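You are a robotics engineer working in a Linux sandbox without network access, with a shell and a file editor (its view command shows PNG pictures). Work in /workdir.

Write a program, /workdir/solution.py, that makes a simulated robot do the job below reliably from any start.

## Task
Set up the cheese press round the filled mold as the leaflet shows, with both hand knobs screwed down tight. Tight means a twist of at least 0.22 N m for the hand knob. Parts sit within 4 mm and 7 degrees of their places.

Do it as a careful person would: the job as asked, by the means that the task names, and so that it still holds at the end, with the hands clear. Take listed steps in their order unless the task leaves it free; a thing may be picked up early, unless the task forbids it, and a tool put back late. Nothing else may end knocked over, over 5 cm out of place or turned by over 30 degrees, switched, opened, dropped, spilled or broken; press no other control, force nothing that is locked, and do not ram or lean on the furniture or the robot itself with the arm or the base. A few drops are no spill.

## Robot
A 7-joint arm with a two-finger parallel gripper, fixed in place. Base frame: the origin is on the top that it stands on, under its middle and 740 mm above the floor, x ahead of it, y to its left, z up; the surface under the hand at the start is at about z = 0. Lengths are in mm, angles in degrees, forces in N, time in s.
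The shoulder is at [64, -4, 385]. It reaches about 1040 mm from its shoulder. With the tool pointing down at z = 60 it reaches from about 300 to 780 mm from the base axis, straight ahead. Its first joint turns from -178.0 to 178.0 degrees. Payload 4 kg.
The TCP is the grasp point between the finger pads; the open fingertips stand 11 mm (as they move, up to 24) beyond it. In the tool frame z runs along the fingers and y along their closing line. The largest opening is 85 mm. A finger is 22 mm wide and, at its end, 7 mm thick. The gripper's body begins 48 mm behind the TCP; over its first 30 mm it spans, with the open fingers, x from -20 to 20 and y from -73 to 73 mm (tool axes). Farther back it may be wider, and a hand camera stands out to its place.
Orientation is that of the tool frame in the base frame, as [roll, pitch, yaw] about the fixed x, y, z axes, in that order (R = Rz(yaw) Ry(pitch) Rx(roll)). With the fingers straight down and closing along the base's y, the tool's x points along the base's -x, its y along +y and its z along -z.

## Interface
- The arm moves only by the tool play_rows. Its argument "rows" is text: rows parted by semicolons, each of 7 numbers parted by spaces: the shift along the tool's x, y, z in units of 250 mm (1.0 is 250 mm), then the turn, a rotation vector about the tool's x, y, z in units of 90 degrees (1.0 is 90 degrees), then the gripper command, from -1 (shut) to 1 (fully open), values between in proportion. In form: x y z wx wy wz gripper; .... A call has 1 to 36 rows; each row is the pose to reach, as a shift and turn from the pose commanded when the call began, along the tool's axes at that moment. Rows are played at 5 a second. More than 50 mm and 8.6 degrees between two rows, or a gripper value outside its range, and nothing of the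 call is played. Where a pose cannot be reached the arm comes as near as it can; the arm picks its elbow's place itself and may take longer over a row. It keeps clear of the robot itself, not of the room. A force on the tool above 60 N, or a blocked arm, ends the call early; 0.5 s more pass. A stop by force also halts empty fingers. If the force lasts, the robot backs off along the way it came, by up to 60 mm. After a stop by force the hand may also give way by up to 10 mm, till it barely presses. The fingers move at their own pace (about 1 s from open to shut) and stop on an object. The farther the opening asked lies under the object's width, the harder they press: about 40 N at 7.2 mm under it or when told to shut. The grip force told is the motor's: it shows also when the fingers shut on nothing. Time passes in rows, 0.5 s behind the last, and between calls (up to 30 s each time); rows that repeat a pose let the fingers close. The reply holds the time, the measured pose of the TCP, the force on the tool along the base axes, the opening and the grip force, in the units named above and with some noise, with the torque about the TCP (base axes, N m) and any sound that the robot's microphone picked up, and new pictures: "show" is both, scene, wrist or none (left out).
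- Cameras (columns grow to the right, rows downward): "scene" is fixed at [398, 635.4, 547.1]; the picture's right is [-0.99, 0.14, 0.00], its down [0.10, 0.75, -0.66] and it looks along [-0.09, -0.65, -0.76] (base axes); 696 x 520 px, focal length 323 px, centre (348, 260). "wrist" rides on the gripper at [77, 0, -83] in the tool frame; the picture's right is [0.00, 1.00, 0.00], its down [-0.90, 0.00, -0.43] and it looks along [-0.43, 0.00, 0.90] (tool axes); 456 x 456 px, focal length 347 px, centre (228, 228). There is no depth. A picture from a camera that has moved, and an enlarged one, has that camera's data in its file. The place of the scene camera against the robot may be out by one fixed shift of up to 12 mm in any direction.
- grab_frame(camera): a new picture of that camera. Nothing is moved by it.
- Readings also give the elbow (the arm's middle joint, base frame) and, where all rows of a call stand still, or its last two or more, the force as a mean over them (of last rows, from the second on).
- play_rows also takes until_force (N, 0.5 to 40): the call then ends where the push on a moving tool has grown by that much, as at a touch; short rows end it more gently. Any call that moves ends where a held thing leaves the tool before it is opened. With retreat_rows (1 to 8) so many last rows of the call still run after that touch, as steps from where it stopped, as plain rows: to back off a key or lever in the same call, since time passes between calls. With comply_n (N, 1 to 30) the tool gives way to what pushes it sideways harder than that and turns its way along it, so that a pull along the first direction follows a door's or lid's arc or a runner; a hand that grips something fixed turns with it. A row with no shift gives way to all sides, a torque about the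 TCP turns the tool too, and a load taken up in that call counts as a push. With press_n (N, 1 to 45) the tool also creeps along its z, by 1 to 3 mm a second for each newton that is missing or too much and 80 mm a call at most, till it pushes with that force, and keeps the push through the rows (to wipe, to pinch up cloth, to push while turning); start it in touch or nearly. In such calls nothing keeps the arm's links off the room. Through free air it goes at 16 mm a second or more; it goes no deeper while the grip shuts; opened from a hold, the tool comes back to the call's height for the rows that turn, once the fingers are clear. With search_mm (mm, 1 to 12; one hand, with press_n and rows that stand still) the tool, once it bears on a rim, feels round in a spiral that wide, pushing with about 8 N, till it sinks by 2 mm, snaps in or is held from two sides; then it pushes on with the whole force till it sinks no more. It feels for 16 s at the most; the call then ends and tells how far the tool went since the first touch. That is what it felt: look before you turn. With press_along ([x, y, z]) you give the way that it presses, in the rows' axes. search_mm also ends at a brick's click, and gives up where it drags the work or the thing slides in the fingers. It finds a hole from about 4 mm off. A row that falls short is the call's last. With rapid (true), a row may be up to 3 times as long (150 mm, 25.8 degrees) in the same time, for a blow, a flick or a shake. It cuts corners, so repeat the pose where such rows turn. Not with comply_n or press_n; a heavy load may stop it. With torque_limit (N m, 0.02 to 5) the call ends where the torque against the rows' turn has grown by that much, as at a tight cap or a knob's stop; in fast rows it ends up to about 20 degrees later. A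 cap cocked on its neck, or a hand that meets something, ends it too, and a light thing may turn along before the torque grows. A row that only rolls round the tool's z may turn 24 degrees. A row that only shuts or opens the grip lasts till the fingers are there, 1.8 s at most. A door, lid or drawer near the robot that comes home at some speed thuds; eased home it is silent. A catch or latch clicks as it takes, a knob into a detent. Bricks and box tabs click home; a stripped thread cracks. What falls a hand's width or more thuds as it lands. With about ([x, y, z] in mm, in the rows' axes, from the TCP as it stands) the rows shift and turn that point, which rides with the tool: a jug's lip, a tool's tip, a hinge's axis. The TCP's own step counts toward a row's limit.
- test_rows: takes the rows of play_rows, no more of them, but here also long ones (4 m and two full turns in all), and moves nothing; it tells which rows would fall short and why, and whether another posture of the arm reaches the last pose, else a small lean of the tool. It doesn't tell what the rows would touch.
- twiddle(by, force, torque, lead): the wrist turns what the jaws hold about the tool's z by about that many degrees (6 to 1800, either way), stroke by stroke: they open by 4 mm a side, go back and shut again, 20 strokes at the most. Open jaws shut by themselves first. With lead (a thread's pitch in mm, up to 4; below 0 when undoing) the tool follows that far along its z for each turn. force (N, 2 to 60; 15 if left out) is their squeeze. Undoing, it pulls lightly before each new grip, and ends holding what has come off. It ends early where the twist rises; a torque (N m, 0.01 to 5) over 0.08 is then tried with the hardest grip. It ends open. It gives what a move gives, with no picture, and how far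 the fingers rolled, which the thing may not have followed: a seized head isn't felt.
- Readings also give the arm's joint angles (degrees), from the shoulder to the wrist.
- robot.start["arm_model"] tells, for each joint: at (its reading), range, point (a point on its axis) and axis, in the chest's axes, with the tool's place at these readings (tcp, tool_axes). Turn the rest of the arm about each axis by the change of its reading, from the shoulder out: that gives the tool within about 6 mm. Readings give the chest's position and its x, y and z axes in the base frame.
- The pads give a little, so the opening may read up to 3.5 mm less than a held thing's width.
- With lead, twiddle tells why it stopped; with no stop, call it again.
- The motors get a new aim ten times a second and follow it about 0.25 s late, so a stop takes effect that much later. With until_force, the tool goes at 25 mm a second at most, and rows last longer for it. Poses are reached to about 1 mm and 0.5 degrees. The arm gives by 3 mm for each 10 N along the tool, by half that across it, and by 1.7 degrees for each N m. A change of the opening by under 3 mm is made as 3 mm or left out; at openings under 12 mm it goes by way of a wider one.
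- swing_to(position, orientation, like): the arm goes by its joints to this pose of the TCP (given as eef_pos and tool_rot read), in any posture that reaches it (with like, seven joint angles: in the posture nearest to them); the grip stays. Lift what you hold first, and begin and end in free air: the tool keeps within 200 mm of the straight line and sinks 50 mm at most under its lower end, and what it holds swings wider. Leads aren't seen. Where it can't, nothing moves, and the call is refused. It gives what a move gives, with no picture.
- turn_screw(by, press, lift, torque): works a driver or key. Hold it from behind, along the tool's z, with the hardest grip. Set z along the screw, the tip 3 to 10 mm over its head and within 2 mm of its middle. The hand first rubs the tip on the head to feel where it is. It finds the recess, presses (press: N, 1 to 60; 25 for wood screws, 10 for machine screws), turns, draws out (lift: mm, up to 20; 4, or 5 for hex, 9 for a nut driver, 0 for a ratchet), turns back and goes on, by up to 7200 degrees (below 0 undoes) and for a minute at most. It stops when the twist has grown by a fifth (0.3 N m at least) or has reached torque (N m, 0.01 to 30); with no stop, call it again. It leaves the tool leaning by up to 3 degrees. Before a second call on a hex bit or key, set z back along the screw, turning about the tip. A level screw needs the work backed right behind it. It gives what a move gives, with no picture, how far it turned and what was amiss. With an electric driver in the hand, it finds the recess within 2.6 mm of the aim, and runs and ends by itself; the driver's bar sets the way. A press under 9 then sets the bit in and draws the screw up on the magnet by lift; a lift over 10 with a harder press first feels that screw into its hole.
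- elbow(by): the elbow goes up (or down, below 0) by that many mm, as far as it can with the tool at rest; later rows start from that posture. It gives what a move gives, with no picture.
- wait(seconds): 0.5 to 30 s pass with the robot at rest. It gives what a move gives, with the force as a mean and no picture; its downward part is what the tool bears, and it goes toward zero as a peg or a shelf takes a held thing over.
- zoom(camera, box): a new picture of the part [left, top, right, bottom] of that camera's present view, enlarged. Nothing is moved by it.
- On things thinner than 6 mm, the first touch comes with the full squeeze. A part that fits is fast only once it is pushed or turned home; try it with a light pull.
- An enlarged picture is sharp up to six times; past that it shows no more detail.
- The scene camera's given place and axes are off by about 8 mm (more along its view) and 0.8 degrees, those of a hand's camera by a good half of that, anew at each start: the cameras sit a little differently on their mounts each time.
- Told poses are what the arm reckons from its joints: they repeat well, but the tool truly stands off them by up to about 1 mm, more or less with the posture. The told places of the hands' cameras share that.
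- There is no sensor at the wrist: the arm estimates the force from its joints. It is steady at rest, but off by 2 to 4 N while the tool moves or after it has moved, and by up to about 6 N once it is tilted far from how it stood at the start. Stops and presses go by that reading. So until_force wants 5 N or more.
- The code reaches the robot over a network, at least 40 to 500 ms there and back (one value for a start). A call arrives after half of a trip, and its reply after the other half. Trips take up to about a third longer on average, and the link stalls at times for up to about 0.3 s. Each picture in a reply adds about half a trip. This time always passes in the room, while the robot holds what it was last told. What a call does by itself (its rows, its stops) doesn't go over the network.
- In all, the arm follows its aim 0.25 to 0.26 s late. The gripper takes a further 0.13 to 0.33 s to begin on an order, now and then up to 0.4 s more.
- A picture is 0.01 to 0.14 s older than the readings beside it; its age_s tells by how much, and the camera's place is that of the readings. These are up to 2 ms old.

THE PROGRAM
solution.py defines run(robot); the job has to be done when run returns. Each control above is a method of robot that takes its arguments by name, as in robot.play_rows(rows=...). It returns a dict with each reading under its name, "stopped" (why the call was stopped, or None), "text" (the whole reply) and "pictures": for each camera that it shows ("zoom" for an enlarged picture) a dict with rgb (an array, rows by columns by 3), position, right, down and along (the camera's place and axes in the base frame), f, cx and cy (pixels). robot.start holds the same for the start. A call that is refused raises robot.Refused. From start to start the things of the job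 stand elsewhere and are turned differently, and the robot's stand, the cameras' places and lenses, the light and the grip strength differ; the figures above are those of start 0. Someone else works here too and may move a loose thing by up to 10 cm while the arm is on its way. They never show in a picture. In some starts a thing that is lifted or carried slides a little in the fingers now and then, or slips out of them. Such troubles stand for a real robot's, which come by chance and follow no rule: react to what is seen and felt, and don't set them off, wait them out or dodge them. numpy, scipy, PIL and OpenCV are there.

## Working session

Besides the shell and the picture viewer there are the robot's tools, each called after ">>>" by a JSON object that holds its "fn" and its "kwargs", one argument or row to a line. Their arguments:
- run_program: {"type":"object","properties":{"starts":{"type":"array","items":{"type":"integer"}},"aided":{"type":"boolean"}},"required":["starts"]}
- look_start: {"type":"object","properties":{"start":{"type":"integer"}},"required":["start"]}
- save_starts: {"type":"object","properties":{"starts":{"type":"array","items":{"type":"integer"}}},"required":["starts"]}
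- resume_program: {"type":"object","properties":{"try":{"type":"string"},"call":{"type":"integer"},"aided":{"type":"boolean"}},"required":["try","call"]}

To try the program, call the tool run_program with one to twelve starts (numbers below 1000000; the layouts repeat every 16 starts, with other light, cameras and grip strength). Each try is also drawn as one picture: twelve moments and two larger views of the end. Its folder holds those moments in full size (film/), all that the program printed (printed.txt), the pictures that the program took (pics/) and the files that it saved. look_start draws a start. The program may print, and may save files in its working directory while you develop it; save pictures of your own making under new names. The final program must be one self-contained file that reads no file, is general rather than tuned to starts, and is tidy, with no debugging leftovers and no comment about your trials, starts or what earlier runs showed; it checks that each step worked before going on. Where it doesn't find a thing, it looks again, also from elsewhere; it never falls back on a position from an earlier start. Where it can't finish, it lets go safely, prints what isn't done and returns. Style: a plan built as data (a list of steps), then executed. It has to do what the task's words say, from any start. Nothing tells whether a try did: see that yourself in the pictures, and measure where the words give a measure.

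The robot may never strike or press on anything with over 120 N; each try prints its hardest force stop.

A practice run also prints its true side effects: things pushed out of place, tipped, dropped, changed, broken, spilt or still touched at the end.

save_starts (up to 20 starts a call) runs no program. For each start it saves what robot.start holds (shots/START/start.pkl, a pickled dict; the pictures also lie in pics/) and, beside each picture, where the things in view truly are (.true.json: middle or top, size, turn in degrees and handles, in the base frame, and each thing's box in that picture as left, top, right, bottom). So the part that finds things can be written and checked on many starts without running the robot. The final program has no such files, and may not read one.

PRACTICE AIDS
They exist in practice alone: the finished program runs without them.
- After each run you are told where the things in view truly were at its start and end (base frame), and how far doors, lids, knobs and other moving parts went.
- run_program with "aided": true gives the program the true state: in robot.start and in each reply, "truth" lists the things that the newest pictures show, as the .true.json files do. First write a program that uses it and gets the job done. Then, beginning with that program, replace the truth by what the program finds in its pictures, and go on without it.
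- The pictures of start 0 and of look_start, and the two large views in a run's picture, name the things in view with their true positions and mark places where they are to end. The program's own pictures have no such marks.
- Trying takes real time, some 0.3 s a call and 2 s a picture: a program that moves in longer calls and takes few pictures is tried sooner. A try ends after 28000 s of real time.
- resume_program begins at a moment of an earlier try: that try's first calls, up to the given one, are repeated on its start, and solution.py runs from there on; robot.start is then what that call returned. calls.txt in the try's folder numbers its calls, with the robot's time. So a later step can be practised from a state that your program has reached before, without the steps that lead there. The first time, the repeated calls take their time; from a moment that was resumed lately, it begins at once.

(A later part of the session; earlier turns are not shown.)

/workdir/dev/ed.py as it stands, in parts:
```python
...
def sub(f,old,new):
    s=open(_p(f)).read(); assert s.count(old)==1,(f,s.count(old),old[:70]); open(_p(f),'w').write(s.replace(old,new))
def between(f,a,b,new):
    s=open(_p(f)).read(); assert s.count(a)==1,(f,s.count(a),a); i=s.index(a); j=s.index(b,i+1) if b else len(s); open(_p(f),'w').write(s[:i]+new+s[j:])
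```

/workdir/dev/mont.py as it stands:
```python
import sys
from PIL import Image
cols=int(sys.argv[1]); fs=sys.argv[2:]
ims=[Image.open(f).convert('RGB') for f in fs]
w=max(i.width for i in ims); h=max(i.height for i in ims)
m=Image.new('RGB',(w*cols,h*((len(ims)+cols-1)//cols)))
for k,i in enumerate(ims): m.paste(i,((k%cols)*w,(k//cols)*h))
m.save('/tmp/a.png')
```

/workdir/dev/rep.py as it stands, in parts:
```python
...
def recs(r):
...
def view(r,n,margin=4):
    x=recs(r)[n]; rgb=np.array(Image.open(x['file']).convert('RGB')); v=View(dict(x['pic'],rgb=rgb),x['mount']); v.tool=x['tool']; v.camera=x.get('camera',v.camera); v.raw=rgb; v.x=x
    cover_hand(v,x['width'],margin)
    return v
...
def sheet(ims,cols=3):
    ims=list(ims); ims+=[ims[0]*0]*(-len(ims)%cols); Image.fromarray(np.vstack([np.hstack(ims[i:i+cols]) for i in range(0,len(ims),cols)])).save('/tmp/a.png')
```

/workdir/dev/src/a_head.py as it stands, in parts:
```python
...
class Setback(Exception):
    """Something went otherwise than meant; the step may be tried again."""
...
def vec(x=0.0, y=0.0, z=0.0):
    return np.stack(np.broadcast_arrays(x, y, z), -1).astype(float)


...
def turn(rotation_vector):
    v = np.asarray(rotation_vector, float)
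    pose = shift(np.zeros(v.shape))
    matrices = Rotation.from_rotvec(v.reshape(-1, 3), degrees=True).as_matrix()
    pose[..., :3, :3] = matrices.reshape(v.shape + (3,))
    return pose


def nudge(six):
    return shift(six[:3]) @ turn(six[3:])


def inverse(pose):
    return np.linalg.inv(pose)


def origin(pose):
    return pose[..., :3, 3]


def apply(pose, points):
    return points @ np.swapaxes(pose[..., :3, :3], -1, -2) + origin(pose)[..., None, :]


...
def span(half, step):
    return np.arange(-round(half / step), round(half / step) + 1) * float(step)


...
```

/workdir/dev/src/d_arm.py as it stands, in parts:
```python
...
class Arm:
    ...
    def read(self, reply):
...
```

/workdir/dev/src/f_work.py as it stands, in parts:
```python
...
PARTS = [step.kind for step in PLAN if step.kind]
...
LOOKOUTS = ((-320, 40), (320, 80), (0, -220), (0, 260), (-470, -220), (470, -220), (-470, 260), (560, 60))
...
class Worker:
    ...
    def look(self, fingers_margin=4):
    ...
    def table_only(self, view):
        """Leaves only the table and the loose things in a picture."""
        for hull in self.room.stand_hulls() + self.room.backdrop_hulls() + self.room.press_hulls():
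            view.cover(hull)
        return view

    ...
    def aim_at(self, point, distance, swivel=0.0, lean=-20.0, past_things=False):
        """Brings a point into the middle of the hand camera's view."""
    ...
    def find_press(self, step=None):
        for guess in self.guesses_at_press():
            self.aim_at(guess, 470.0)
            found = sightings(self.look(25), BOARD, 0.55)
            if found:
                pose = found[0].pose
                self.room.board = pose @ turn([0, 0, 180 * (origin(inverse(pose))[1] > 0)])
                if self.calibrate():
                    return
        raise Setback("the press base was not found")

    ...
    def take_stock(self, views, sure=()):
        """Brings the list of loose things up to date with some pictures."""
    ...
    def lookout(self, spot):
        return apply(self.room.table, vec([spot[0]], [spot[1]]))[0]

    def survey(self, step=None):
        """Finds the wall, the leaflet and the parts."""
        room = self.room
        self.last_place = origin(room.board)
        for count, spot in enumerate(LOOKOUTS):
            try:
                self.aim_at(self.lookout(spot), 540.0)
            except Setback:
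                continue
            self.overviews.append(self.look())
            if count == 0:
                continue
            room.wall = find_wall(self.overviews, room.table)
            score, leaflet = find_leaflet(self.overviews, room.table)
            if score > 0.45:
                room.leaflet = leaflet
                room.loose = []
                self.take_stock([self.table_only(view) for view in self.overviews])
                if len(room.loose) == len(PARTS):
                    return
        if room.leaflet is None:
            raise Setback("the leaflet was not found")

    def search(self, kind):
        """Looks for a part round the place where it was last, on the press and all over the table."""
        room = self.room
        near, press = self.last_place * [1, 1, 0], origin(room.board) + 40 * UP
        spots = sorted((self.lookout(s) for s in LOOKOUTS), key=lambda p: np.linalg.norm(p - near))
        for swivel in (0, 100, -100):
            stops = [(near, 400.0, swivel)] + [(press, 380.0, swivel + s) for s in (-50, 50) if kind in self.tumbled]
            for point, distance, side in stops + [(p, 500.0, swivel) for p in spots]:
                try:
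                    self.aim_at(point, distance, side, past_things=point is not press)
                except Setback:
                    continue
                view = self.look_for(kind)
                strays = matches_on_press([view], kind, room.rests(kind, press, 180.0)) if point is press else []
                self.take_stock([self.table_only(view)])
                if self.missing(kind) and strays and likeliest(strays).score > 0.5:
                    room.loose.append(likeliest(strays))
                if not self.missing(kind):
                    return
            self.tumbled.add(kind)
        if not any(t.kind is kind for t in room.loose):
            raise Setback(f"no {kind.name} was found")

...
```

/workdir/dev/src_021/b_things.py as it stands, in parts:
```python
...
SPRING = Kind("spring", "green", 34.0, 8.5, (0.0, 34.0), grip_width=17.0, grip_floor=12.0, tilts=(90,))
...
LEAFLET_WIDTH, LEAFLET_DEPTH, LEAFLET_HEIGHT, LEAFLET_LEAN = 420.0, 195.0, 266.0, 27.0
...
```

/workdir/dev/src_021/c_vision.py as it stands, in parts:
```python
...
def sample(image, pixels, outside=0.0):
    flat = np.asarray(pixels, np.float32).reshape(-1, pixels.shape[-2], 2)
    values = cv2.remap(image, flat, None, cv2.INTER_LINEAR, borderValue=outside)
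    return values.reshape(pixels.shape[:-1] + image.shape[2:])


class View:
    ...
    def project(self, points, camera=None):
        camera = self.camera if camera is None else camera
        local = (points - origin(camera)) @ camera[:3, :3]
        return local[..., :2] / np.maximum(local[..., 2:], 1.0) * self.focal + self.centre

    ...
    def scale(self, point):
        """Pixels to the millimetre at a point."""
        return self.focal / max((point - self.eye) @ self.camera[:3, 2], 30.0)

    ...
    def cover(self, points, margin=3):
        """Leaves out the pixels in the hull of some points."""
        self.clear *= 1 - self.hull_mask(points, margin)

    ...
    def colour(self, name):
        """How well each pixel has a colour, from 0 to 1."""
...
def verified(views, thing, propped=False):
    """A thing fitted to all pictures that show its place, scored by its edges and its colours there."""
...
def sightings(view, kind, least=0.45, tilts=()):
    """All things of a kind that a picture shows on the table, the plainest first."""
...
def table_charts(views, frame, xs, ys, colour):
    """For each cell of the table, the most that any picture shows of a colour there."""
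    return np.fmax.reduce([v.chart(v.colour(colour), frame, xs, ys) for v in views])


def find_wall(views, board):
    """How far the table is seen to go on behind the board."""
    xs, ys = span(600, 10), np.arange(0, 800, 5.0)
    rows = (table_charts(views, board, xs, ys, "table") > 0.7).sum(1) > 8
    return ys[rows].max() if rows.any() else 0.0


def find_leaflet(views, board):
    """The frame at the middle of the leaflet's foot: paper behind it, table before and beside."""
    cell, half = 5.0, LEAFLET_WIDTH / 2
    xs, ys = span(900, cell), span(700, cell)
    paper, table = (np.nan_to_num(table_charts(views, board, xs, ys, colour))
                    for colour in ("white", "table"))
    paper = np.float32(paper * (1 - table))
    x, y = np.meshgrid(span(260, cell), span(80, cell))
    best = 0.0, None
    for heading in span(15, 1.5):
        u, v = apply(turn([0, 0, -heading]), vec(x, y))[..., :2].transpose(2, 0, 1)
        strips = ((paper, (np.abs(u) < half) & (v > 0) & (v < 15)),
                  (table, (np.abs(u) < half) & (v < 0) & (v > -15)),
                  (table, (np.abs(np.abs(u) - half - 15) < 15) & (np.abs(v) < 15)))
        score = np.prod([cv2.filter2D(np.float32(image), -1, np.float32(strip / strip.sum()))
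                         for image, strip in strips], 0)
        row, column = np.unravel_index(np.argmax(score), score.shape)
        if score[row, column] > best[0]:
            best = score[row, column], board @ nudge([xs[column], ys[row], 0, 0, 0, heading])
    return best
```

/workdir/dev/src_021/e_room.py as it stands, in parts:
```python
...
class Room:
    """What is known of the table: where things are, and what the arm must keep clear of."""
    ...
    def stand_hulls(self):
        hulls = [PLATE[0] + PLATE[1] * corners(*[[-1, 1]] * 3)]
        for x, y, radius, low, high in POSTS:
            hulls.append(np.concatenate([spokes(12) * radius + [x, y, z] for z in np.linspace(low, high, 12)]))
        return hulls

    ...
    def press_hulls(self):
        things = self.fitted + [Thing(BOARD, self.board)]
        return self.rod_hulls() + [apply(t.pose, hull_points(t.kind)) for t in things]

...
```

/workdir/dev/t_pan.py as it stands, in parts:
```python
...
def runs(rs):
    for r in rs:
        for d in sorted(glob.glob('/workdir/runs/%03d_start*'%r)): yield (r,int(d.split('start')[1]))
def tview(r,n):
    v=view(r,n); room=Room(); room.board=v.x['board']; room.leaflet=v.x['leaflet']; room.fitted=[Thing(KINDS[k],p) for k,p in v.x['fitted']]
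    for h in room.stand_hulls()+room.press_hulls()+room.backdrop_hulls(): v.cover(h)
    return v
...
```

View /tmp/a.png

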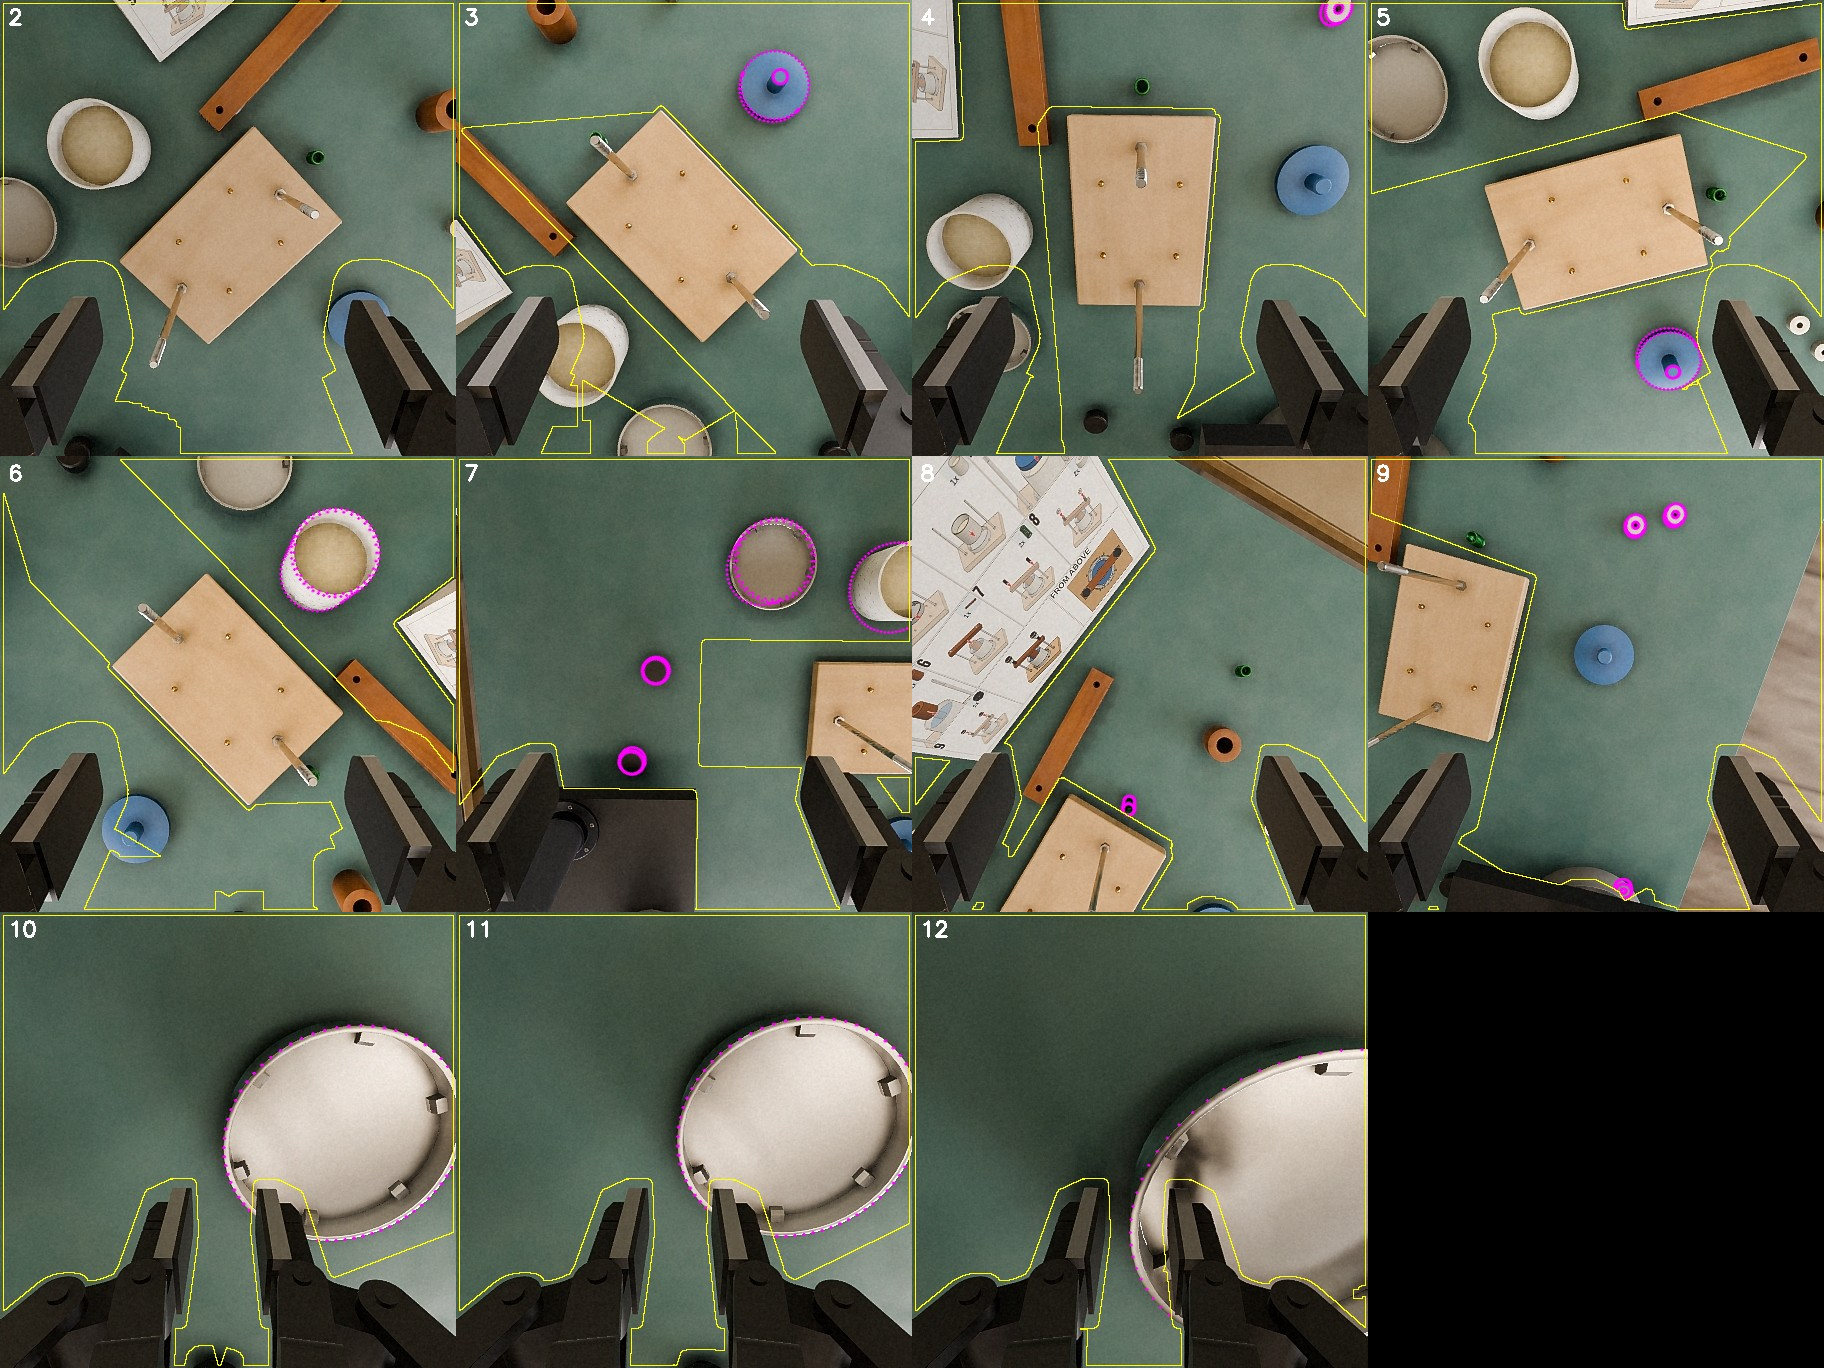

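```bash
cd /workdir/runs/026_start142; grep -v calib notes.log | sed -n 1,40p | cut -c1-520; ls state*
```

```text
[0 c0 p0] STEP press base found
[22 c16 p6] STEP parts found
[38 c25 p9] survey 395.0 [-80. -85.   0.] [('llower', 468, 91, 0.97), (' block', 731, 238, 0.96), ('d knob', 60, 380, 0.92), ('collar', 686, 47, 0.91), ('collar', 658, 97, 0.91), ('spring', 841, 264, 0.91), ('spring', 578, 310, 0.89), ('ey pan', 227, 534, 0.88), ('d knob', 21, 235, 0.88), ('d mold', 397, 507, 0.88), ('re bar', 621, 441, 0.85)]
[38 c25 p9] STEP whey pan between the pins
[47 c28 p10] measured whey pan 0.81 [-0.32 -3.25  0.13]
[50 c31 p11] measured whey pan 0.82 [-0.23  0.13 -0.09]
[55 c34 p12] before closing True 0.89 1.0 [-0.05 -0.44  0.04]
[57 c35 p12] gripped whey pan 5.2 True 0.0
[59 c36 p12] SETBACK found no way there
[61 c37 p12] SETBACK found no way there
[67 c41 p13] in hand whey pan 1.0 [-0.  0. -0.] [-0.  0.  0.]
[77 c48 p14] measured whey pan 0.87 [-0.2  -0.23 -0.01]
[82 c51 p15] before closing True 0.96 0.9 [ 0.03 -0.23  0.36]
[84 c52 p15] gripped whey pan 5.2 True 0.0
[86 c53 p15] SETBACK found no way there
[89 c55 p15] elbow raised [-90.04  -8.86  17.33] [-49.36  -4.95   5.75] [88.9, 59.0, -12.3, 82.3, 16.2, 40.4, -18.1]
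[89 c55 p15] SETBACK found no way there
[94 c59 p16] in hand whey pan 1.0 [0. 0. 0.] [-0.  0. -0.]
[105 c66 p17] measured whey pan 0.87 [ 0.24 -1.56 -0.14]
[110 c69 p18] before closing True 0.86 0.87 [ 0.1  -1.    0.33]
[112 c70 p18] gripped whey pan 5.2 True 0.0
[114 c71 p18] SETBACK found no way there
[115 c72 p18] SETBACK found no way there
[120 c76 p19] in hand whey pan 1.0 [ 0.  0. -0.] [0. 0. 0.]
[131 c83 p20] measured whey pan 0.87 [ 0.21 -0.91 -0.12]
[136 c86 p21] before closing True 1.0 0.87 [-0.24 -0.57  0.32]
[138 c88 p21] gripped whey pan 5.2 True 0.0
[140 c89 p21] SETBACK found no way there
[142 c90 p21] SETBACK found no way there
[147 c94 p22] in hand whey pan 1.0 [-0.  0. -0.] [-0. -0. -0.]
[158 c101 p23] measured whey pan 0.89 [ 0.11 -0.63  0.09]
[162 c104 p24] before closing True 1.0 0.88 [ 0.23 -0.44  0.34]
[164 c105 p24] gripped whey pan 5.2 True 0.0
[166 c106 p24] SETBACK found no way there
[168 c107 p24] SETBACK found no way there
[184 c115 p24] cpu 10.67
state000.pkl
state016.pkl
state025.pkl
state108.pkl
```

```bash
cd /workdir/dev; cat t_v.py | head -40; echo ----; cat t_pr.py | head -30; ls /workdir/runs | wc -l; ls -d /workdir/runs/*/rec.pkl | wc -l; cat ed.py
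```

```text
exec(open('t_pan.py').read().split("if __name__=='__main__':\n    both")[0])
ims=[]
for a in sys.argv[1:]:
    r,s,n=map(int,a.split(',')); v=view((r,s),n); im=v.raw.copy(); g=max(1,min(3.,150/np.percentile(im,90).clip(1))); im=np.uint8(np.clip(im*g,0,255)); cv2.putText(im,a,(8,24),0,.7,(255,255,255),2); ims.append(im)
sheet(ims,4)
----
exec(open('t_pan.py').read().split("if __name__=='__main__':\n    both")[0])
import re,time
from multiprocessing import Pool
INV={v.name:k for k,v in NM.items()}
def note(*a): pass
def pview(r,n,kind):
    v=view(r,n); room=Room(); room.board=v.x['board']; room.leaflet=v.x['leaflet']; room.fitted=[Thing(KINDS[k],p) for k,p in v.x['fitted']]
    for h in room.stand_hulls()+room.rod_hulls()+room.backdrop_hulls()+[apply(t.pose,hull_points(kind)) for t in room.fitted if t.kind is kind]: v.cover(h)
    return v,room
def job(a):
    r,ns,kind=a; V=[pview(r,n,kind) for n in ns]; room=V[0][1]; V=[v[0] for v in V]; t0=time.time()
    if len(ns)==1: F=matches_on_press(V,kind,room.rests(kind,origin(room.board),180.))
    else:
        c=[Thing(KINDS[k],p).middle for k,p in V[0].x['loose'] if k==kind.name]; c=min(c,key=lambda p:np.linalg.norm(V[0].project(p[None])[0]-V[0].centre))
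        F=matches_on_table(V,kind,c)+matches_on_press(V,kind,room.rests(kind,c,36.))
    f=likeliest(F); T=[t for v in V for t in v.x['truth'] if t['name']==INV[kind.name]]
    if not T: return '%s %s %s none true; %.2f'%(r,ns,kind.name[-6:],f.score)
    t=min(T,key=lambda t:np.linalg.norm(f.middle-t['centre'])); loc=apply(inverse(room.board),np.array([t['centre']]))[0]
    if abs(loc[0])>190 or abs(loc[1])>160 or loc[2]>150 or (loc[2]<kind.height/2+2 and len(ns)==2): return '%s %s %s off press; %.2f'%(r,ns,kind.name[-6:],f.score) if len(ns)==1 and f.score>.45 and np.linalg.norm(f.middle-t['centre'])>20 else None
    return '%s %s %s true %s t%d got err %s t%.0f score %.2f %.0fs'%(r,ns,kind.name[-6:],loc.round(),t['tilt'],(f.middle-t['centre']).round(1),angle_between(f.pose[:3,2],UP),f.score,time.time()-t0)
if __name__=='__main__':
    J=[]
    for r in runs([int(a) for a in sys.argv[1:]]):
        L=open(rundir(r)+'/notes.log').read().split('\n'); R=recs(r); kind=None; c=0; last=None
        for l in L:
            m=re.search(r'LOST (.*) \[',l)
            if m: kind=KINDS[m.group(1)]; c=0
            if 'STEP' in l: kind=None
            m=re.match(r'\[\d+ c\d+ p(\d+)\] rests',l)
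            if m and kind and c<3 and m.group(1)!=last:
139
113
"""sub(file, old, new): exact, unique replacement; between(file, first, upto, new): replaces a span."""
def _p(f): 
    import glob; return glob.glob('/workdir/dev/src/%s_*.py'%f)[0] if len(f)==1 else '/workdir/dev/'+f
def sub(f,old,new):
    s=open(_p(f)).read(); assert s.count(old)==1,(f,s.count(old),old[:70]); open(_p(f),'w').write(s.replace(old,new))
def between(f,a,b,new):
    s=open(_p(f)).read(); assert s.count(a)==1,(f,s.count(a),a); i=s.index(a); j=s.index(b,i+1) if b else len(s); open(_p(f),'w').write(s[:i]+new+s[j:])
```

```bash
cd /workdir/dev; sed -n 1,45p t_pan.py; ls /workdir/runs | cut -c1-3 | uniq -c | tr '\n' ' '; ls /workdir/shots | head -30 | tr '\n' ' '; cat /workdir/runs/025_start142/pics/005_wrist.json
```

```text
exec(open('/workdir/dev/t_det.py').read().split("if __name__")[0])
def runs(rs):
    for r in rs:
        for d in sorted(glob.glob('/workdir/runs/%03d_start*'%r)): yield (r,int(d.split('start')[1]))
def tview(r,n):
    v=view(r,n); room=Room(); room.board=v.x['board']; room.leaflet=v.x['leaflet']; room.fitted=[Thing(KINDS[k],p) for k,p in v.x['fitted']]
    for h in room.stand_hulls()+room.press_hulls()+room.backdrop_hulls(): v.cover(h)
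    return v
if __name__=='__main__':
    both=bead_edges
    def outer(kind,eye): return both(kind,eye)[:1]
    rows=[]
    for r in runs([13,14]):
        c=0
        for n,x in recs(r).items():
            if x['fitted'] or x['held'] or not ('measure' in x['by'] or 'reach_for' in x['by']): continue
            v=tview(r,n); T=[t for t in truths(x) if t.kind is PAN]
            if not T or np.linalg.norm((T[0].middle-origin(v.tool))[:2])>75: continue
            c+=1
            if c>4: break
            t=T[0]; out=[]
            m=scan(v,PAN,[t.pose],vec(*grid(*[span(7.5,1.5)]*2))+[.4,.7,0],2.2,True)
            out+=[np.linalg.norm((m.middle-t.middle)[:2]),m.score]
            for f,reach in ((both,1.2),(outer,2.5)):
                bead_edges=f; s=fit_on_table([v],m,reach); out+=[np.linalg.norm((s.middle-t.middle)[:2]),s.score]
            bead_edges=both
            rows.append(['measure' in x['by']]+out)
    rows=np.array(rows)
    for k in (1,0):
        a=rows[rows[:,0]==k,1:]; print(len(a)); print(np.percentile(a,[0,10,50,90,100],axis=0))
      1 002       1 003       1 004       1 006       1 007       1 008       1 009       1 010       1 011       3 012      12 013      12 014      12 015       8 016       1 017      10 018       1 019      10 020      12 021      12 022      12 023      12 024      12 025       1 026 0 1 10 11 12 13 14 15 16 17 18 19 2 20 21 22 23 24 25 26 27 28 29 3 30 31 4 5 6 7 {"position": [489.4, 382.6, 478.8], "right": [0.7068, -0.7075, -0.0012], "down": [-0.6958, -0.6954, 0.1798], "along": [-0.128, -0.1263, -0.9837], "f": 346.6, "cx": 228.0, "cy": 228.0, "age_s": 0.049}
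```

```bash
cd /workdir/dev; sed -n 1,40p t_det.py
```

```text
exec(open('/workdir/dev/rep.py').read())
NM={'whey pan':PAN,'filled cheese mold':MOLD,'follower':FOLLOWER,'pusher block':PUSHER,'pressure bar':BAR,'press spring':SPRING,'thrust collar':COLLAR,'hand knob':KNOB,'cheese press base':BOARD}
def truths(x): return [Thing(NM[t['name']],nudge([*t['centre'][:2],t['foot_top_z'][0],0,0,t['yaw']])) for t in x['truth'] or [] if t['name'] in NM]
if __name__=='__main__':
  run=int(sys.argv[1])
  for s in map(int,sys.argv[2:]):
    R=recs((run,s)); S={k:[] for k in NM.values()}; F=[]
    for n in list(R)[:8]:
        v=view((run,s),n); T=truths(v.x); room=Room(); b=[t for t in T if t.kind is BOARD]
        for h in room.stand_hulls(): v.cover(h)
        for k in [BOARD]+list(NM.values())[:-1]:
            G=sightings(v,k,0.3)
            for t in T:
                if t.kind is k and sample(v.clear,v.project(apply(t.pose,hull_points(k)))).mean()>.9: S[k].append(max([g.score for g in G if np.linalg.norm(g.middle-t.middle)<15],default=0))
            F+=[(k.name[-6:],n,round(float(g.score),2)) for g in G if g.score>.6 and not any(t.kind is k and np.linalg.norm(g.middle-t.middle)<25 for t in T)]
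            if k is BOARD and b:
                room.board=b[0].pose
                for h in room.press_hulls(): v.cover(h,6)
    print(s,' '.join('%s %.2f/%.2f'%(k.name[-5:],min(a),np.median(a)) for k,a in S.items() if a),'\n    false',F[:9],len(F),flush=True)
```

```bash
cd /workdir/dev; cat rep.py; cat > t_leaf.py <<'E'
exec(open('t_pan.py').read().split("if __name__=='__main__':\n    both")[0])
from multiprocessing import Pool
def scores(views, board):
    cell, half = 5.0, LEAFLET_WIDTH / 2
    xs, ys = span(900, cell), span(700, cell)
    paper, table = (np.nan_to_num(table_charts(views, board, xs, ys, colour)) for colour in ("white", "table"))
    paper = np.float32(paper * (1 - table))
    x, y = np.meshgrid(span(260, cell), span(80, cell)); S=[]
    for heading in span(15, 1.5):
        u, v = apply(turn([0, 0, -heading]), vec(x, y))[..., :2].transpose(2, 0, 1)
        strips = ((paper, (np.abs(u) < half) & (v > 0) & (v < 15)), (table, (np.abs(u) < half) & (v < 0) & (v > -15)), (table, (np.abs(np.abs(u) - half - 15) < 15) & (np.abs(v) < 15)))
        S.append(np.prod([cv2.filter2D(np.float32(image), -1, np.float32(strip / strip.sum())) for image, strip in strips], 0))
    return np.max(S,0),xs,ys
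def job(r):
    try: R=recs(r)
    except Exception as e: return None
    ns=[n for n,x in R.items() if x['by'].startswith('survey') or x['by'].startswith('calibrate')]
    later=[x for n,x in R.items() if n>max(ns,default=0) and x['leaflet'] is not None]
    if not ns or not later: return None
    board=later[0]['board']; leaf=origin(inverse(board)@later[0]['leaflet']); out='%s leaf %s:'%(r,leaf[:2].round())
    V=[view(r,n) for n in ns]
    for v in V: v.camera=v.camera@inverse(v.x['mount'])@later[0]['mount']
    room=Room(); room.board=board
    for mask in (0,1):
        if mask:
            for v in V:
                for h in room.stand_hulls()+room.press_hulls(): v.cover(h)
        for k in sorted({6,len(V)}):
            S,xs,ys=scores(V[:k],board); X,Y=np.meshgrid(xs,ys); near=(abs(X-leaf[0])<250)&(abs(Y-leaf[1])<60)
            i=np.argmax(S*~near); out+=' | n%d true %.2f false %.2f @%d,%d'%(k,S[near].max(),S.flat[i],X.flat[i],Y.flat[i])
    return out
if __name__=='__main__':
    with Pool(2) as p:
        for o in p.imap(job,list(runs([int(a) for a in sys.argv[1:]]))):
            if o: print(o,flush=True)
E
OMP_NUM_THREADS=1 timeout 550 python3 t_leaf.py 26 21 22 23 24
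```

```text
"""Replay helpers: views of a recorded run."""
import sys, pickle, glob, json
exec(''.join(open(f).read() for f in sorted(glob.glob('/workdir/dev/src/[a-z]_*.py'))))
from PIL import Image
np.set_printoptions(precision=2, suppress=True, linewidth=200)
def note(*a): print(*a)
KINDS={k.name:k for k in (PAN,MOLD,FOLLOWER,PUSHER,BAR,SPRING,COLLAR,KNOB,BOARD)}
def rundir(r): return glob.glob('/workdir/runs/%03d_*'%r)[0] if isinstance(r,int) else '/workdir/runs/%03d_start%d'%r
_c={}
def recs(r):
    if r not in _c:
        d=rundir(r); R={x['n']:x for x in pickle.load(open(d+'/rec.pkl','rb'))}
        fs=sorted(glob.glob(d+'/pics/*_wrist.json')); J=[np.array(json.load(open(f))['position']) for f in fs]; j=0
        for n,x in R.items():
            while j<len(fs) and np.abs(J[j]-x['pic']['position']).max()>.06: j+=1
            x['file']=fs[j][:-4]+'png' if j<len(fs) else None; j+=1
        _c[r]=R
    return _c[r]
def view(r,n,margin=4):
    x=recs(r)[n]; rgb=np.array(Image.open(x['file']).convert('RGB')); v=View(dict(x['pic'],rgb=rgb),x['mount']); v.tool=x['tool']; v.camera=x.get('camera',v.camera); v.raw=rgb; v.x=x
    cover_hand(v,x['width'],margin)
    return v
def tile(v,things,c,half=110,size=600):
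    """crop round world point c with the things' edges"""
    u=v.project(np.array([c]))[0]; k=size/(2*half); M=np.float32([[k,0,size/2-k*u[0]],[0,k,size/2-k*u[1]]])
    im=cv2.warpAffine(v.raw,M,(size,size),flags=cv2.INTER_CUBIC)
    g=max(1,min(3.,140/np.percentile(im,90).clip(1))); im=np.uint8(np.clip(im*g,0,255))
    for t,col in zip(things,[(255,0,255),(0,255,255),(255,255,0)]*5):
        e,px,_=trace(v,outline(t.kind),t.pose)
        for p in px[e.seen&(sample(v.clear,px)>.5)]: cv2.circle(im,tuple(int(a) for a in (M@[*p,1])*16),20,col,-1,cv2.LINE_AA,4)
    return im
def sheet(ims,cols=3):
    ims=list(ims); ims+=[ims[0]*0]*(-len(ims)%cols); Image.fromarray(np.vstack([np.hstack(ims[i:i+cols]) for i in range(0,len(ims),cols)])).save('/tmp/a.png')
(26, 142) leaf [-80. -85.]: | n6 true 0.54 false 0.81 @305,200 | n7 true 0.56 false 0.81 @305,200 | n6 true 0.01 false 0.81 @305,200 | n7 true 0.01 false 0.81 @305,200
(21, 80) leaf [265. 220.]: | n6 true 0.85 false 0.68 @-90,-95 | n8 true 0.88 false 0.63 @-90,-85 | n6 true 0.85 false 0.31 @15,240 | n8 true 0.88 false 0.31 @15,240
(21, 81) leaf [325. 230.]: | n6 true 0.76 false 0.60 @-70,-95 | n6 true 0.76 false 0.31 @75,225
(21, 82) leaf [285. 220.]: | n6 true 0.99 false 0.38 @-85,-95 | n6 true 0.99 false 0.32 @35,220
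(21, 83) leaf [320. 230.]: | n6 true 0.98 false 0.35 @-70,-100 | n6 true 0.98 false 0.33 @70,235
(21, 84) leaf [320. 215.]: | n6 true 0.76 false 0.47 @-80,-95 | n6 true 0.76 false 0.30 @70,260
(21, 85) leaf [305. 225.]: | n6 true 0.82 false 0.52 @10,-90 | n6 true 0.82 false 0.36 @55,230
(21, 86) leaf [350. 220.]: | n6 true 0.84 false 0.50 @-85,-95 | n6 true 0.84 false 0.33 @100,215
(21, 87) leaf [300. 225.]: | n6 true 0.86 false 0.41 @-85,-95 | n6 true 0.86 false 0.33 @50,230
(21, 88) leaf [300. 215.]: | n6 true 0.87 false 0.50 @-90,-95 | n8 true 0.88 false 0.51 @-90,-90 | n6 true 0.87 false 0.33 @50,220 | n8 true 0.88 false 0.33 @50,220
(21, 89) leaf [270. 225.]: | n6 true 0.74 false 0.45 @-80,-95 | n6 true 0.74 false 0.28 @20,275
(21, 90) leaf [280. 200.]: | n6 true 0.82 false 0.35 @90,-95 | n6 true 0.82 false 0.32 @30,230
(21, 91) leaf [325. 235.]: | n6 true 0.94 false 0.57 @50,-95 | n6 true 0.94 false 0.37 @75,235
(22, 100) leaf [320. 215.]: | n6 true 0.74 false 0.57 @-85,-95 | n6 true 0.74 false 0.29 @65,260
(22, 101) leaf [300. 225.]: | n6 true 0.95 false 0.38 @50,225 | n6 true 0.95 false 0.38 @50,225
(22, 102) leaf [350. 220.]: | n6 true 0.84 false 0.62 @-70,-95 | n6 true 0.84 false 0.33 @100,220
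(22, 103) leaf [300. 225.]: | n6 true 0.99 false 0.58 @-85,-95 | n12 true 1.00 false 0.59 @-85,-85 | n6 true 0.99 false 0.33 @50,230 | n12 true 1.00 false 0.33 @50,230
(22, 92) leaf [300. 220.]: | n6 true 0.88 false 0.41 @25,-95 | n6 true 0.88 false 0.30 @50,240
(22, 93) leaf [320. 230.]: | n6 true 0.97 false 0.38 @-85,-95 | n6 true 0.97 false 0.37 @70,235
(22, 94) leaf [305. 195.]: | n6 true 0.75 false 0.33 @-160,170 | n8 true 0.77 false 0.33 @-160,170 | n6 true 0.75 false 0.33 @-160,170 | n8 true 0.77 false 0.33 @-160,170
(22, 95) leaf [295. 225.]: | n6 true 0.82 false 0.34 @-90,-100 | n8 true 0.82 false 0.35 @-90,-95 | n6 true 0.82 false 0.34 @45,235 | n8 true 0.82 false 0.34 @45,235
(22, 96) leaf [265. 220.]: | n6 true 0.83 false 0.65 @-90,-95 | n8 true 0.87 false 0.61 @-90,-85 | n6 true 0.83 false 0.29 @10,245 | n8 true 0.87 false 0.29 @10,245
(22, 97) leaf [330. 230.]: | n6 true 0.73 false 0.61 @-70,-90 | n6 true 0.73 false 0.34 @80,225
(22, 98) leaf [285. 220.]: | n6 true 0.98 false 0.57 @-80,-95 | n6 true 0.98 false 0.33 @35,220
(22, 99) leaf [320. 235.]: | n6 true 0.94 false 0.44 @-65,-95 | n6 true 0.94 false 0.34 @70,235
(23, 104) leaf [300. 215.]: | n6 true 0.90 false 0.63 @-90,-95 | n9 true 0.91 false 0.70 @-85,-85 | n6 true 0.90 false 0.32 @45,220 | n9 true 0.91 false 0.33 @45,220
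(23, 105) leaf [270. 230.]: | n6 true 0.76 false 0.31 @-85,-100 | n6 true 0.76 false 0.28 @20,275
(23, 106) leaf [280. 200.]: | n6 true 0.82 false 0.58 @90,-90 | n6 true 0.82 false 0.34 @30,230
(23, 107) leaf [325. 235.]: | n6 true 0.96 false 0.48 @50,-95 | n6 true 0.96 false 0.36 @75,230
(23, 108) leaf [300. 220.]: | n6 true 0.86 false 0.43 @25,-90 | n6 true 0.86 false 0.30 @45,235
(23, 109) leaf [320. 230.]: | n6 true 0.85 false 0.40 @-80,-95 | n6 true 0.85 false 0.35 @70,235
(23, 110) leaf [305. 195.]: | n6 true 0.79 false 0.57 @-80,-95 | n8 true 0.80 false 0.57 @-80,-85 | n6 true 0.79 false 0.32 @-160,170 | n8 true 0.80 false 0.33 @-165,175
(23, 111) leaf [295. 230.]: | n6 true 0.87 false 0.33 @45,235 | n6 true 0.87 false 0.33 @45,235
(23, 114) leaf [285. 215.]: | n6 true 0.85 false 0.33 @35,220 | n6 true 0.85 false 0.33 @35,220
(23, 116) leaf [320. 210.]: | n6 true 0.74 false 0.58 @-80,-95 | n6 true 0.74 false 0.29 @70,260
(23, 118) leaf [350. 220.]: | n6 true 0.85 false 0.75 @-75,-95 | n6 true 0.85 false 0.33 @100,215
(23, 134) leaf [350. 220.]: | n6 true 0.79 false 0.57 @-75,-95 | n6 true 0.79 false 0.32 @95,215
(24, 113) leaf [340. 230.]: | n6 true 0.74 false 0.37 @-70,-95 | n6 true 0.74 false 0.32 @90,230
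(24, 115) leaf [325. 225.]: | n6 true 0.70 false 0.32 @-70,-95 | n6 true 0.70 false 0.28 @75,250
(24, 117) leaf [300. 225.]: | n6 true 0.93 false 0.37 @45,225 | n6 true 0.93 false 0.37 @45,225
(24, 119) leaf [300. 225.]: | n6 true 0.99 false 0.33 @50,230 | n6 true 0.99 false 0.33 @50,230
(24, 120) leaf [300. 215.]: | n6 true 0.86 false 0.65 @-90,-95 | n12 true 0.97 false 0.72 @-85,-85 | n6 true 0.86 false 0.37 @45,225 | n12 true 0.97 false 0.37 @45,225
(24, 121) leaf [275. 230.]: | n6 true 0.87 false 0.32 @-85,-95 | n6 true 0.87 false 0.28 @25,275
(24, 122) leaf [280. 200.]: | n6 true 0.80 false 0.56 @90,-95 | n6 true 0.80 false 0.34 @30,230
(24, 124) leaf [300. 220.]: | n6 true 0.88 false 0.44 @25,-95 | n6 true 0.88 false 0.31 @50,235
(24, 126) leaf [305. 195.]: | n6 true 0.70 false 0.33 @-150,175 | n8 true 0.74 false 0.33 @-150,175 | n6 true 0.70 false 0.33 @-150,175 | n8 true 0.74 false 0.33 @-150,175
```

```bash
cd /workdir/dev; cp -r src src_025; python3 - <<'E'
from ed import *
between('f','    def survey(self, step=None):','    def search(self, kind):','''    def survey(self, step=None):
        """Finds the wall, the leaflet and the parts."""
        room = self.room
        self.last_place = origin(room.board)
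        for count, spot in enumerate(LOOKOUTS):
            with suppress(Setback):
                self.aim_at(self.lookout(spot), 540.0)
                self.overviews.append(self.look())
            if count == 0:
                continue
            room.wall = find_wall(self.overviews, room.table)
            if room.leaflet is None:
                room.leaflet = find_leaflet([self.table_only(view) for view in self.overviews], room.table)
            if room.leaflet is not None:
                room.loose = []
                self.take_stock([self.table_only(view) for view in self.overviews])
                if len(room.loose) == len(PARTS):
                    return
        if room.leaflet is None:
            raise Setback("the leaflet was not found")

''')
sub('c','"""The frame at the middle of the leaflet\'s foot: paper behind it, table before and beside."""','"""The frame at the middle of the leaflet\'s foot, if seen: paper behind it, table before and beside."""')
sub('c','    best = 0.0, None\n','    best, frame = 0.5, None\n')
sub('c','''        if score[row, column] > best[0]:
            best = score[row, column], board @ nudge([xs[column], ys[row], 0, 0, 0, heading])
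    return best
''','''        if score[row, column] > best:
            best, frame = score[row, column], board @ nudge([xs[column], ys[row], 0, 0, 0, heading])
    return frame
''')
E
cd /workdir/runs/024_start122; grep -v calib notes.log | tail -42 | cut -c1-260
```

```text
[358 c202 p47] STEP spring on the first rod
[363 c205 p48] measured spring 1.0 [ 0.96 -1.6   0.  ]
[369 c208 p49] before closing True 0.44 0.94 [-0.27  0.17  0.01]
[371 c209 p49] gripped spring 17.8 True 0.0
[379 c212 p49]    ! ['heard: thud']
[383 c214 p49] SETBACK the way was cut short
[385 c215 p49] LOST spring [ 356.4  -135.59  243.37]
[393 c222 p51] rests [(90, 0, 30, 0.05), (0, 0, 30, 0.01), (90, 0, 162, 0.0)]
[410 c231 p54] rests [(0, 1, 0, 0.9), (0, 1, 0, 0.9), (90, 0, 0, 0.33), (90, 0, 0, 0.32)]
[415 c234 p55] measured spring 1.0 [-0.36 -0.07  0.25]
[421 c237 p56] before closing True 0.64 1.0 [ 0.1  -0.04 -0.39]
[423 c238 p56] gripped spring 17.8 True 0.0
[431 c242 p57] in hand spring 0.74 [-0.   0.  -0.7] [ 0. -0. -0.]
[431 c242 p57] press 0.89 [0.27 0.06 0.03] [ 0.    0.   -0.01]
[437 c246 p57] lined up [ 0.11  0.31 -0.81] [ 1.5 -0.7 -0.2]
[442 c247 p57] lowered 163.69 [-0.09 -0.09] [ 1.3 -0.4  0.1]
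[446 c250 p58] press 0.88 [0.2  0.11 0.04] [ 0.    0.   -0.02]
[446 c250 p58] placed 0.7 0.84 [-1.06  0.56 -0.05] [-0.94  0.51 -0.05] 0.06
[446 c250 p58] STEP spring on the second rod
[452 c256 p60] rests [(90, 0, 30, 0.04), (90, 0, 30, 0.03), (0, 0, 30, 0.02)]
[458 c259 p61] rests [(0, 0, 30, 0.27), (90, 0, 30, 0.21), (90, 0, 30, 0.17)]
[464 c262 p62] SETBACK found no way there
[468 c264 p62] elbow raised [112.63  68.63  16.06] [112.63  68.63  16.06] [-13.0, -21.6, 38.2, 124.0, 22.0, 60.9, -32.9]
[468 c264 p62] SETBACK found no way there
[471 c266 p62] elbow raised [112.67  68.69  16.05] [112.63  68.63  16.06] [-13.0, -21.6, 38.2, 124.0, 22.0, 60.9, -32.9]
[471 c266 p62] SETBACK found no way there
[474 c268 p62] elbow raised [112.63  68.63  16.06] [112.67  68.69  16.05] [-13.0, -21.6, 38.2, 124.0, 22.0, 60.9, -32.9]
[474 c268 p62] SETBACK found no way there
[477 c270 p62] elbow raised [112.63  68.63  16.06] [112.63  68.63  16.06] [-13.0, -21.6, 38.2, 124.0, 22.0, 60.9, -32.9]
[477 c270 p62] SETBACK found no way there
[480 c272 p62] elbow raised [112.63  68.63  16.06] [112.63  68.63  16.06] [-13.0, -21.6, 38.2, 124.0, 22.0, 60.9, -32.9]
[480 c272 p62] SETBACK found no way there
[483 c274 p62] elbow raised [112.67  68.69  16.05] [112.63  68.63  16.06] [-13.0, -21.6, 38.2, 124.0, 22.0, 60.9, -32.9]
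[483 c274 p62] SETBACK found no way there
[486 c276 p62] elbow raised [112.67  68.69  16.05] [112.63  68.63  16.06] [-13.0, -21.6, 38.2, 124.0, 22.0, 60.9, -32.9]
[486 c276 p62] SETBACK found no way there
[489 c278 p62] elbow raised [112.63  68.63  16.06] [112.63  68.63  16.06] [-13.0, -21.6, 38.2, 124.0, 22.0, 60.9, -32.9]
[489 c278 p62] SETBACK found no way there
[492 c280 p62] elbow raised [112.63  68.63  16.06] [112.67  68.69  16.05] [-13.0, -21.6, 38.2, 124.0, 22.0, 60.9, -32.9]
[492 c280 p62] SETBACK found no way there
[495 c282 p62] elbow raised [112.63  68.63  16.06] [112.63  68.63  16.06] [-13.0, -21.6, 38.2, 124.0, 22.0, 60.9, -32.9]
[498 c283 p62] cpu 75.4
```

```bash
cd /workdir/dev; cat > /tmp/t.py <<'E'
exec(open('/workdir/dev/t_pan.py').read().split("if __name__=='__main__':\n    both")[0])
r=(24,122)
for n in (59,60,61,62):
    v=tview(r,n); print(n,v.x['by'],[(k,origin(p).round()) for k,p in v.x['loose'] if k=='spring'],[(t['centre'],t['tilt']) for t in v.x['truth'] if 'spring' in t['name']])
    print([(t.middle,t.tilt,t.score,verified([v],t).score) for t in sightings(v,SPRING,tilts=(90,))])
E
python3 /tmp/t.py; cd ../runs/024_start122; python3 ../../dev/mont.py 4 v059.jpg v06[0-2].jpg
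```

```text
59 look_for/search [] [([411.0, -122.0, 42.0], 90), ([360.0, -132.0, 180.0], 0)]
[]
60 look_for/search [] [([411.0, -122.0, 42.0], 90), ([360.0, -132.0, 180.0], 0)]
[]
61 look_for/search [] [([411.0, -122.0, 42.0], 90), ([360.0, -132.0, 180.0], 0)]
[]
62 look_for/search [] [([411.0, -122.0, 42.0], 90), ([360.0, -132.0, 180.0], 0)]
[(array([109.03,  23.78,   8.5 ]), 90, np.float64(0.5275360594749451), np.float64(0.6931355190175906)), (array([117.53,  33.78,  17.  ]), 0, np.float64(0.48209258913993835), np.float64(0.6353006355699613))]
```

View /tmp/a.png

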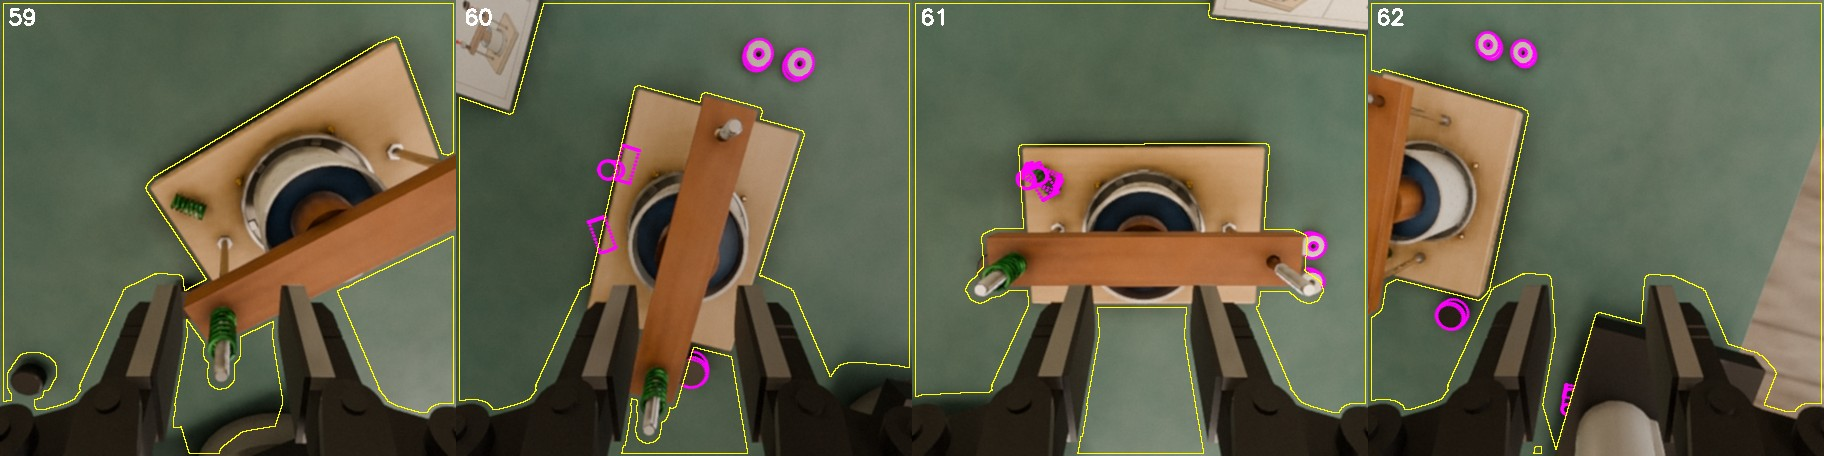

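```bash
cd /workdir/dev; cat > t_spr.py <<'E'
exec(open('/workdir/dev/t_pan.py').read().split("if __name__=='__main__':\n    both")[0])
def cases(rs,name='press spring'):
    for r in runs(rs):
        try: R=recs(r)
        except Exception: continue
        for n,x in R.items():
            if x['board'] is None or not x['file'] or not ('search' in x['by'] or 'examine' in x['by']): continue
            for t in x['truth'] or []:
                loc=apply(inverse(x['board']),np.array([t['centre']]))[0]
                if t['name']==name and abs(loc[0])<130 and abs(loc[1])<90 and 35<loc[2]<60: yield r,n,t,loc
if __name__=='__main__':
    ims=[]
    for r,n,t,loc in cases([16,18,20,21,22,23,24]):
        v=view(r,n); u=v.project(np.array([t['centre']]))[0]
        if not (20<u[0]<436 and 20<u[1]<436) or sample(v.clear,u[None,None])[0,0]<.5: continue
        print(r,n,v.x['by'],loc.round(),t['tilt'],v.scale(np.array(t['centre'])).round(2))
        k=3; M=np.float32([[k,0,110-k*u[0]],[0,k,110-k*u[1]]])
        a=cv2.warpAffine(v.raw,M,(220,220),flags=cv2.INTER_CUBIC); b=cv2.warpAffine(np.uint8(255*v.colour('green')),M,(220,220))
        cv2.putText(a,'%d %d'%(r[1],n),(4,18),0,.6,(255,255,255),2); ims.append(np.hstack([a,np.dstack([b]*3)]))
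    sheet(ims[:28],4)
E
python3 t_spr.py
```

```text
(20, 48) 50 look_for/search [105. -44.  42.] 90 0.98
(20, 48) 51 look_for/search [105. -44.  42.] 90 0.92
(20, 48) 58 look_for/examine [105. -43.  42.] 90 1.41
(20, 48) 59 look_for/examine [105. -43.  42.] 90 1.42
(20, 48) 60 look_for/examine [105. -43.  42.] 90 1.48
(20, 48) 61 look_for/examine [105. -43.  42.] 90 1.47
(20, 48) 62 look_for/examine [105. -43.  42.] 90 1.49
(20, 48) 63 look_for/examine [105. -43.  42.] 90 1.49
(20, 48) 64 look_for/examine [105. -43.  42.] 90 1.49
(20, 48) 65 look_for/examine [105. -43.  42.] 90 1.49
(20, 48) 66 look_for/examine [105. -43.  42.] 90 1.48
(20, 48) 67 look_for/examine [105. -43.  42.] 90 1.48
(20, 48) 68 look_for/examine [105. -43.  42.] 90 1.49
(20, 48) 69 look_for/examine [105. -43.  42.] 90 1.48
(20, 48) 70 look_for/examine [105. -43.  42.] 90 1.49
(20, 48) 71 look_for/examine [105. -43.  42.] 90 1.48
(20, 48) 72 look_for/examine [105. -43.  42.] 90 1.48
(20, 48) 73 look_for/examine [105. -43.  42.] 90 1.47
(20, 48) 74 look_for/examine [105. -43.  42.] 90 1.48
(20, 48) 75 look_for/examine [105. -43.  42.] 90 1.47
(20, 48) 76 look_for/examine [105. -43.  42.] 90 1.48
(20, 48) 77 look_for/examine [105. -43.  42.] 90 1.48
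(20, 54) 44 look_for/search [-94.  58.  49.] 0 0.96
(20, 54) 45 look_for/search [-94.  58.  49.] 0 0.92
(20, 54) 52 look_for/examine [-94.  56.  49.] 0 1.39
(20, 54) 53 look_for/examine [-94.  56.  49.] 0 1.39
(20, 58) 58 look_for/search [ 64. -72.  49.] 0 1.01
(20, 58) 59 look_for/search [ 64. -72.  49.] 0 0.97
(20, 58) 66 look_for/examine [ 63. -71.  49.] 0 1.46
(20, 58) 67 look_for/examine [ 63. -71.  49.] 0 1.46
(24, 122) 50 look_for/search [-99.  51.  42.] 90 1.05
(24, 122) 52 look_for/search [-99.  51.  42.] 90 0.98
(24, 122) 59 look_for/search [-100.   51.   42.] 90 1.05
(24, 122) 61 look_for/search [-100.   51.   42.] 90 0.98
```

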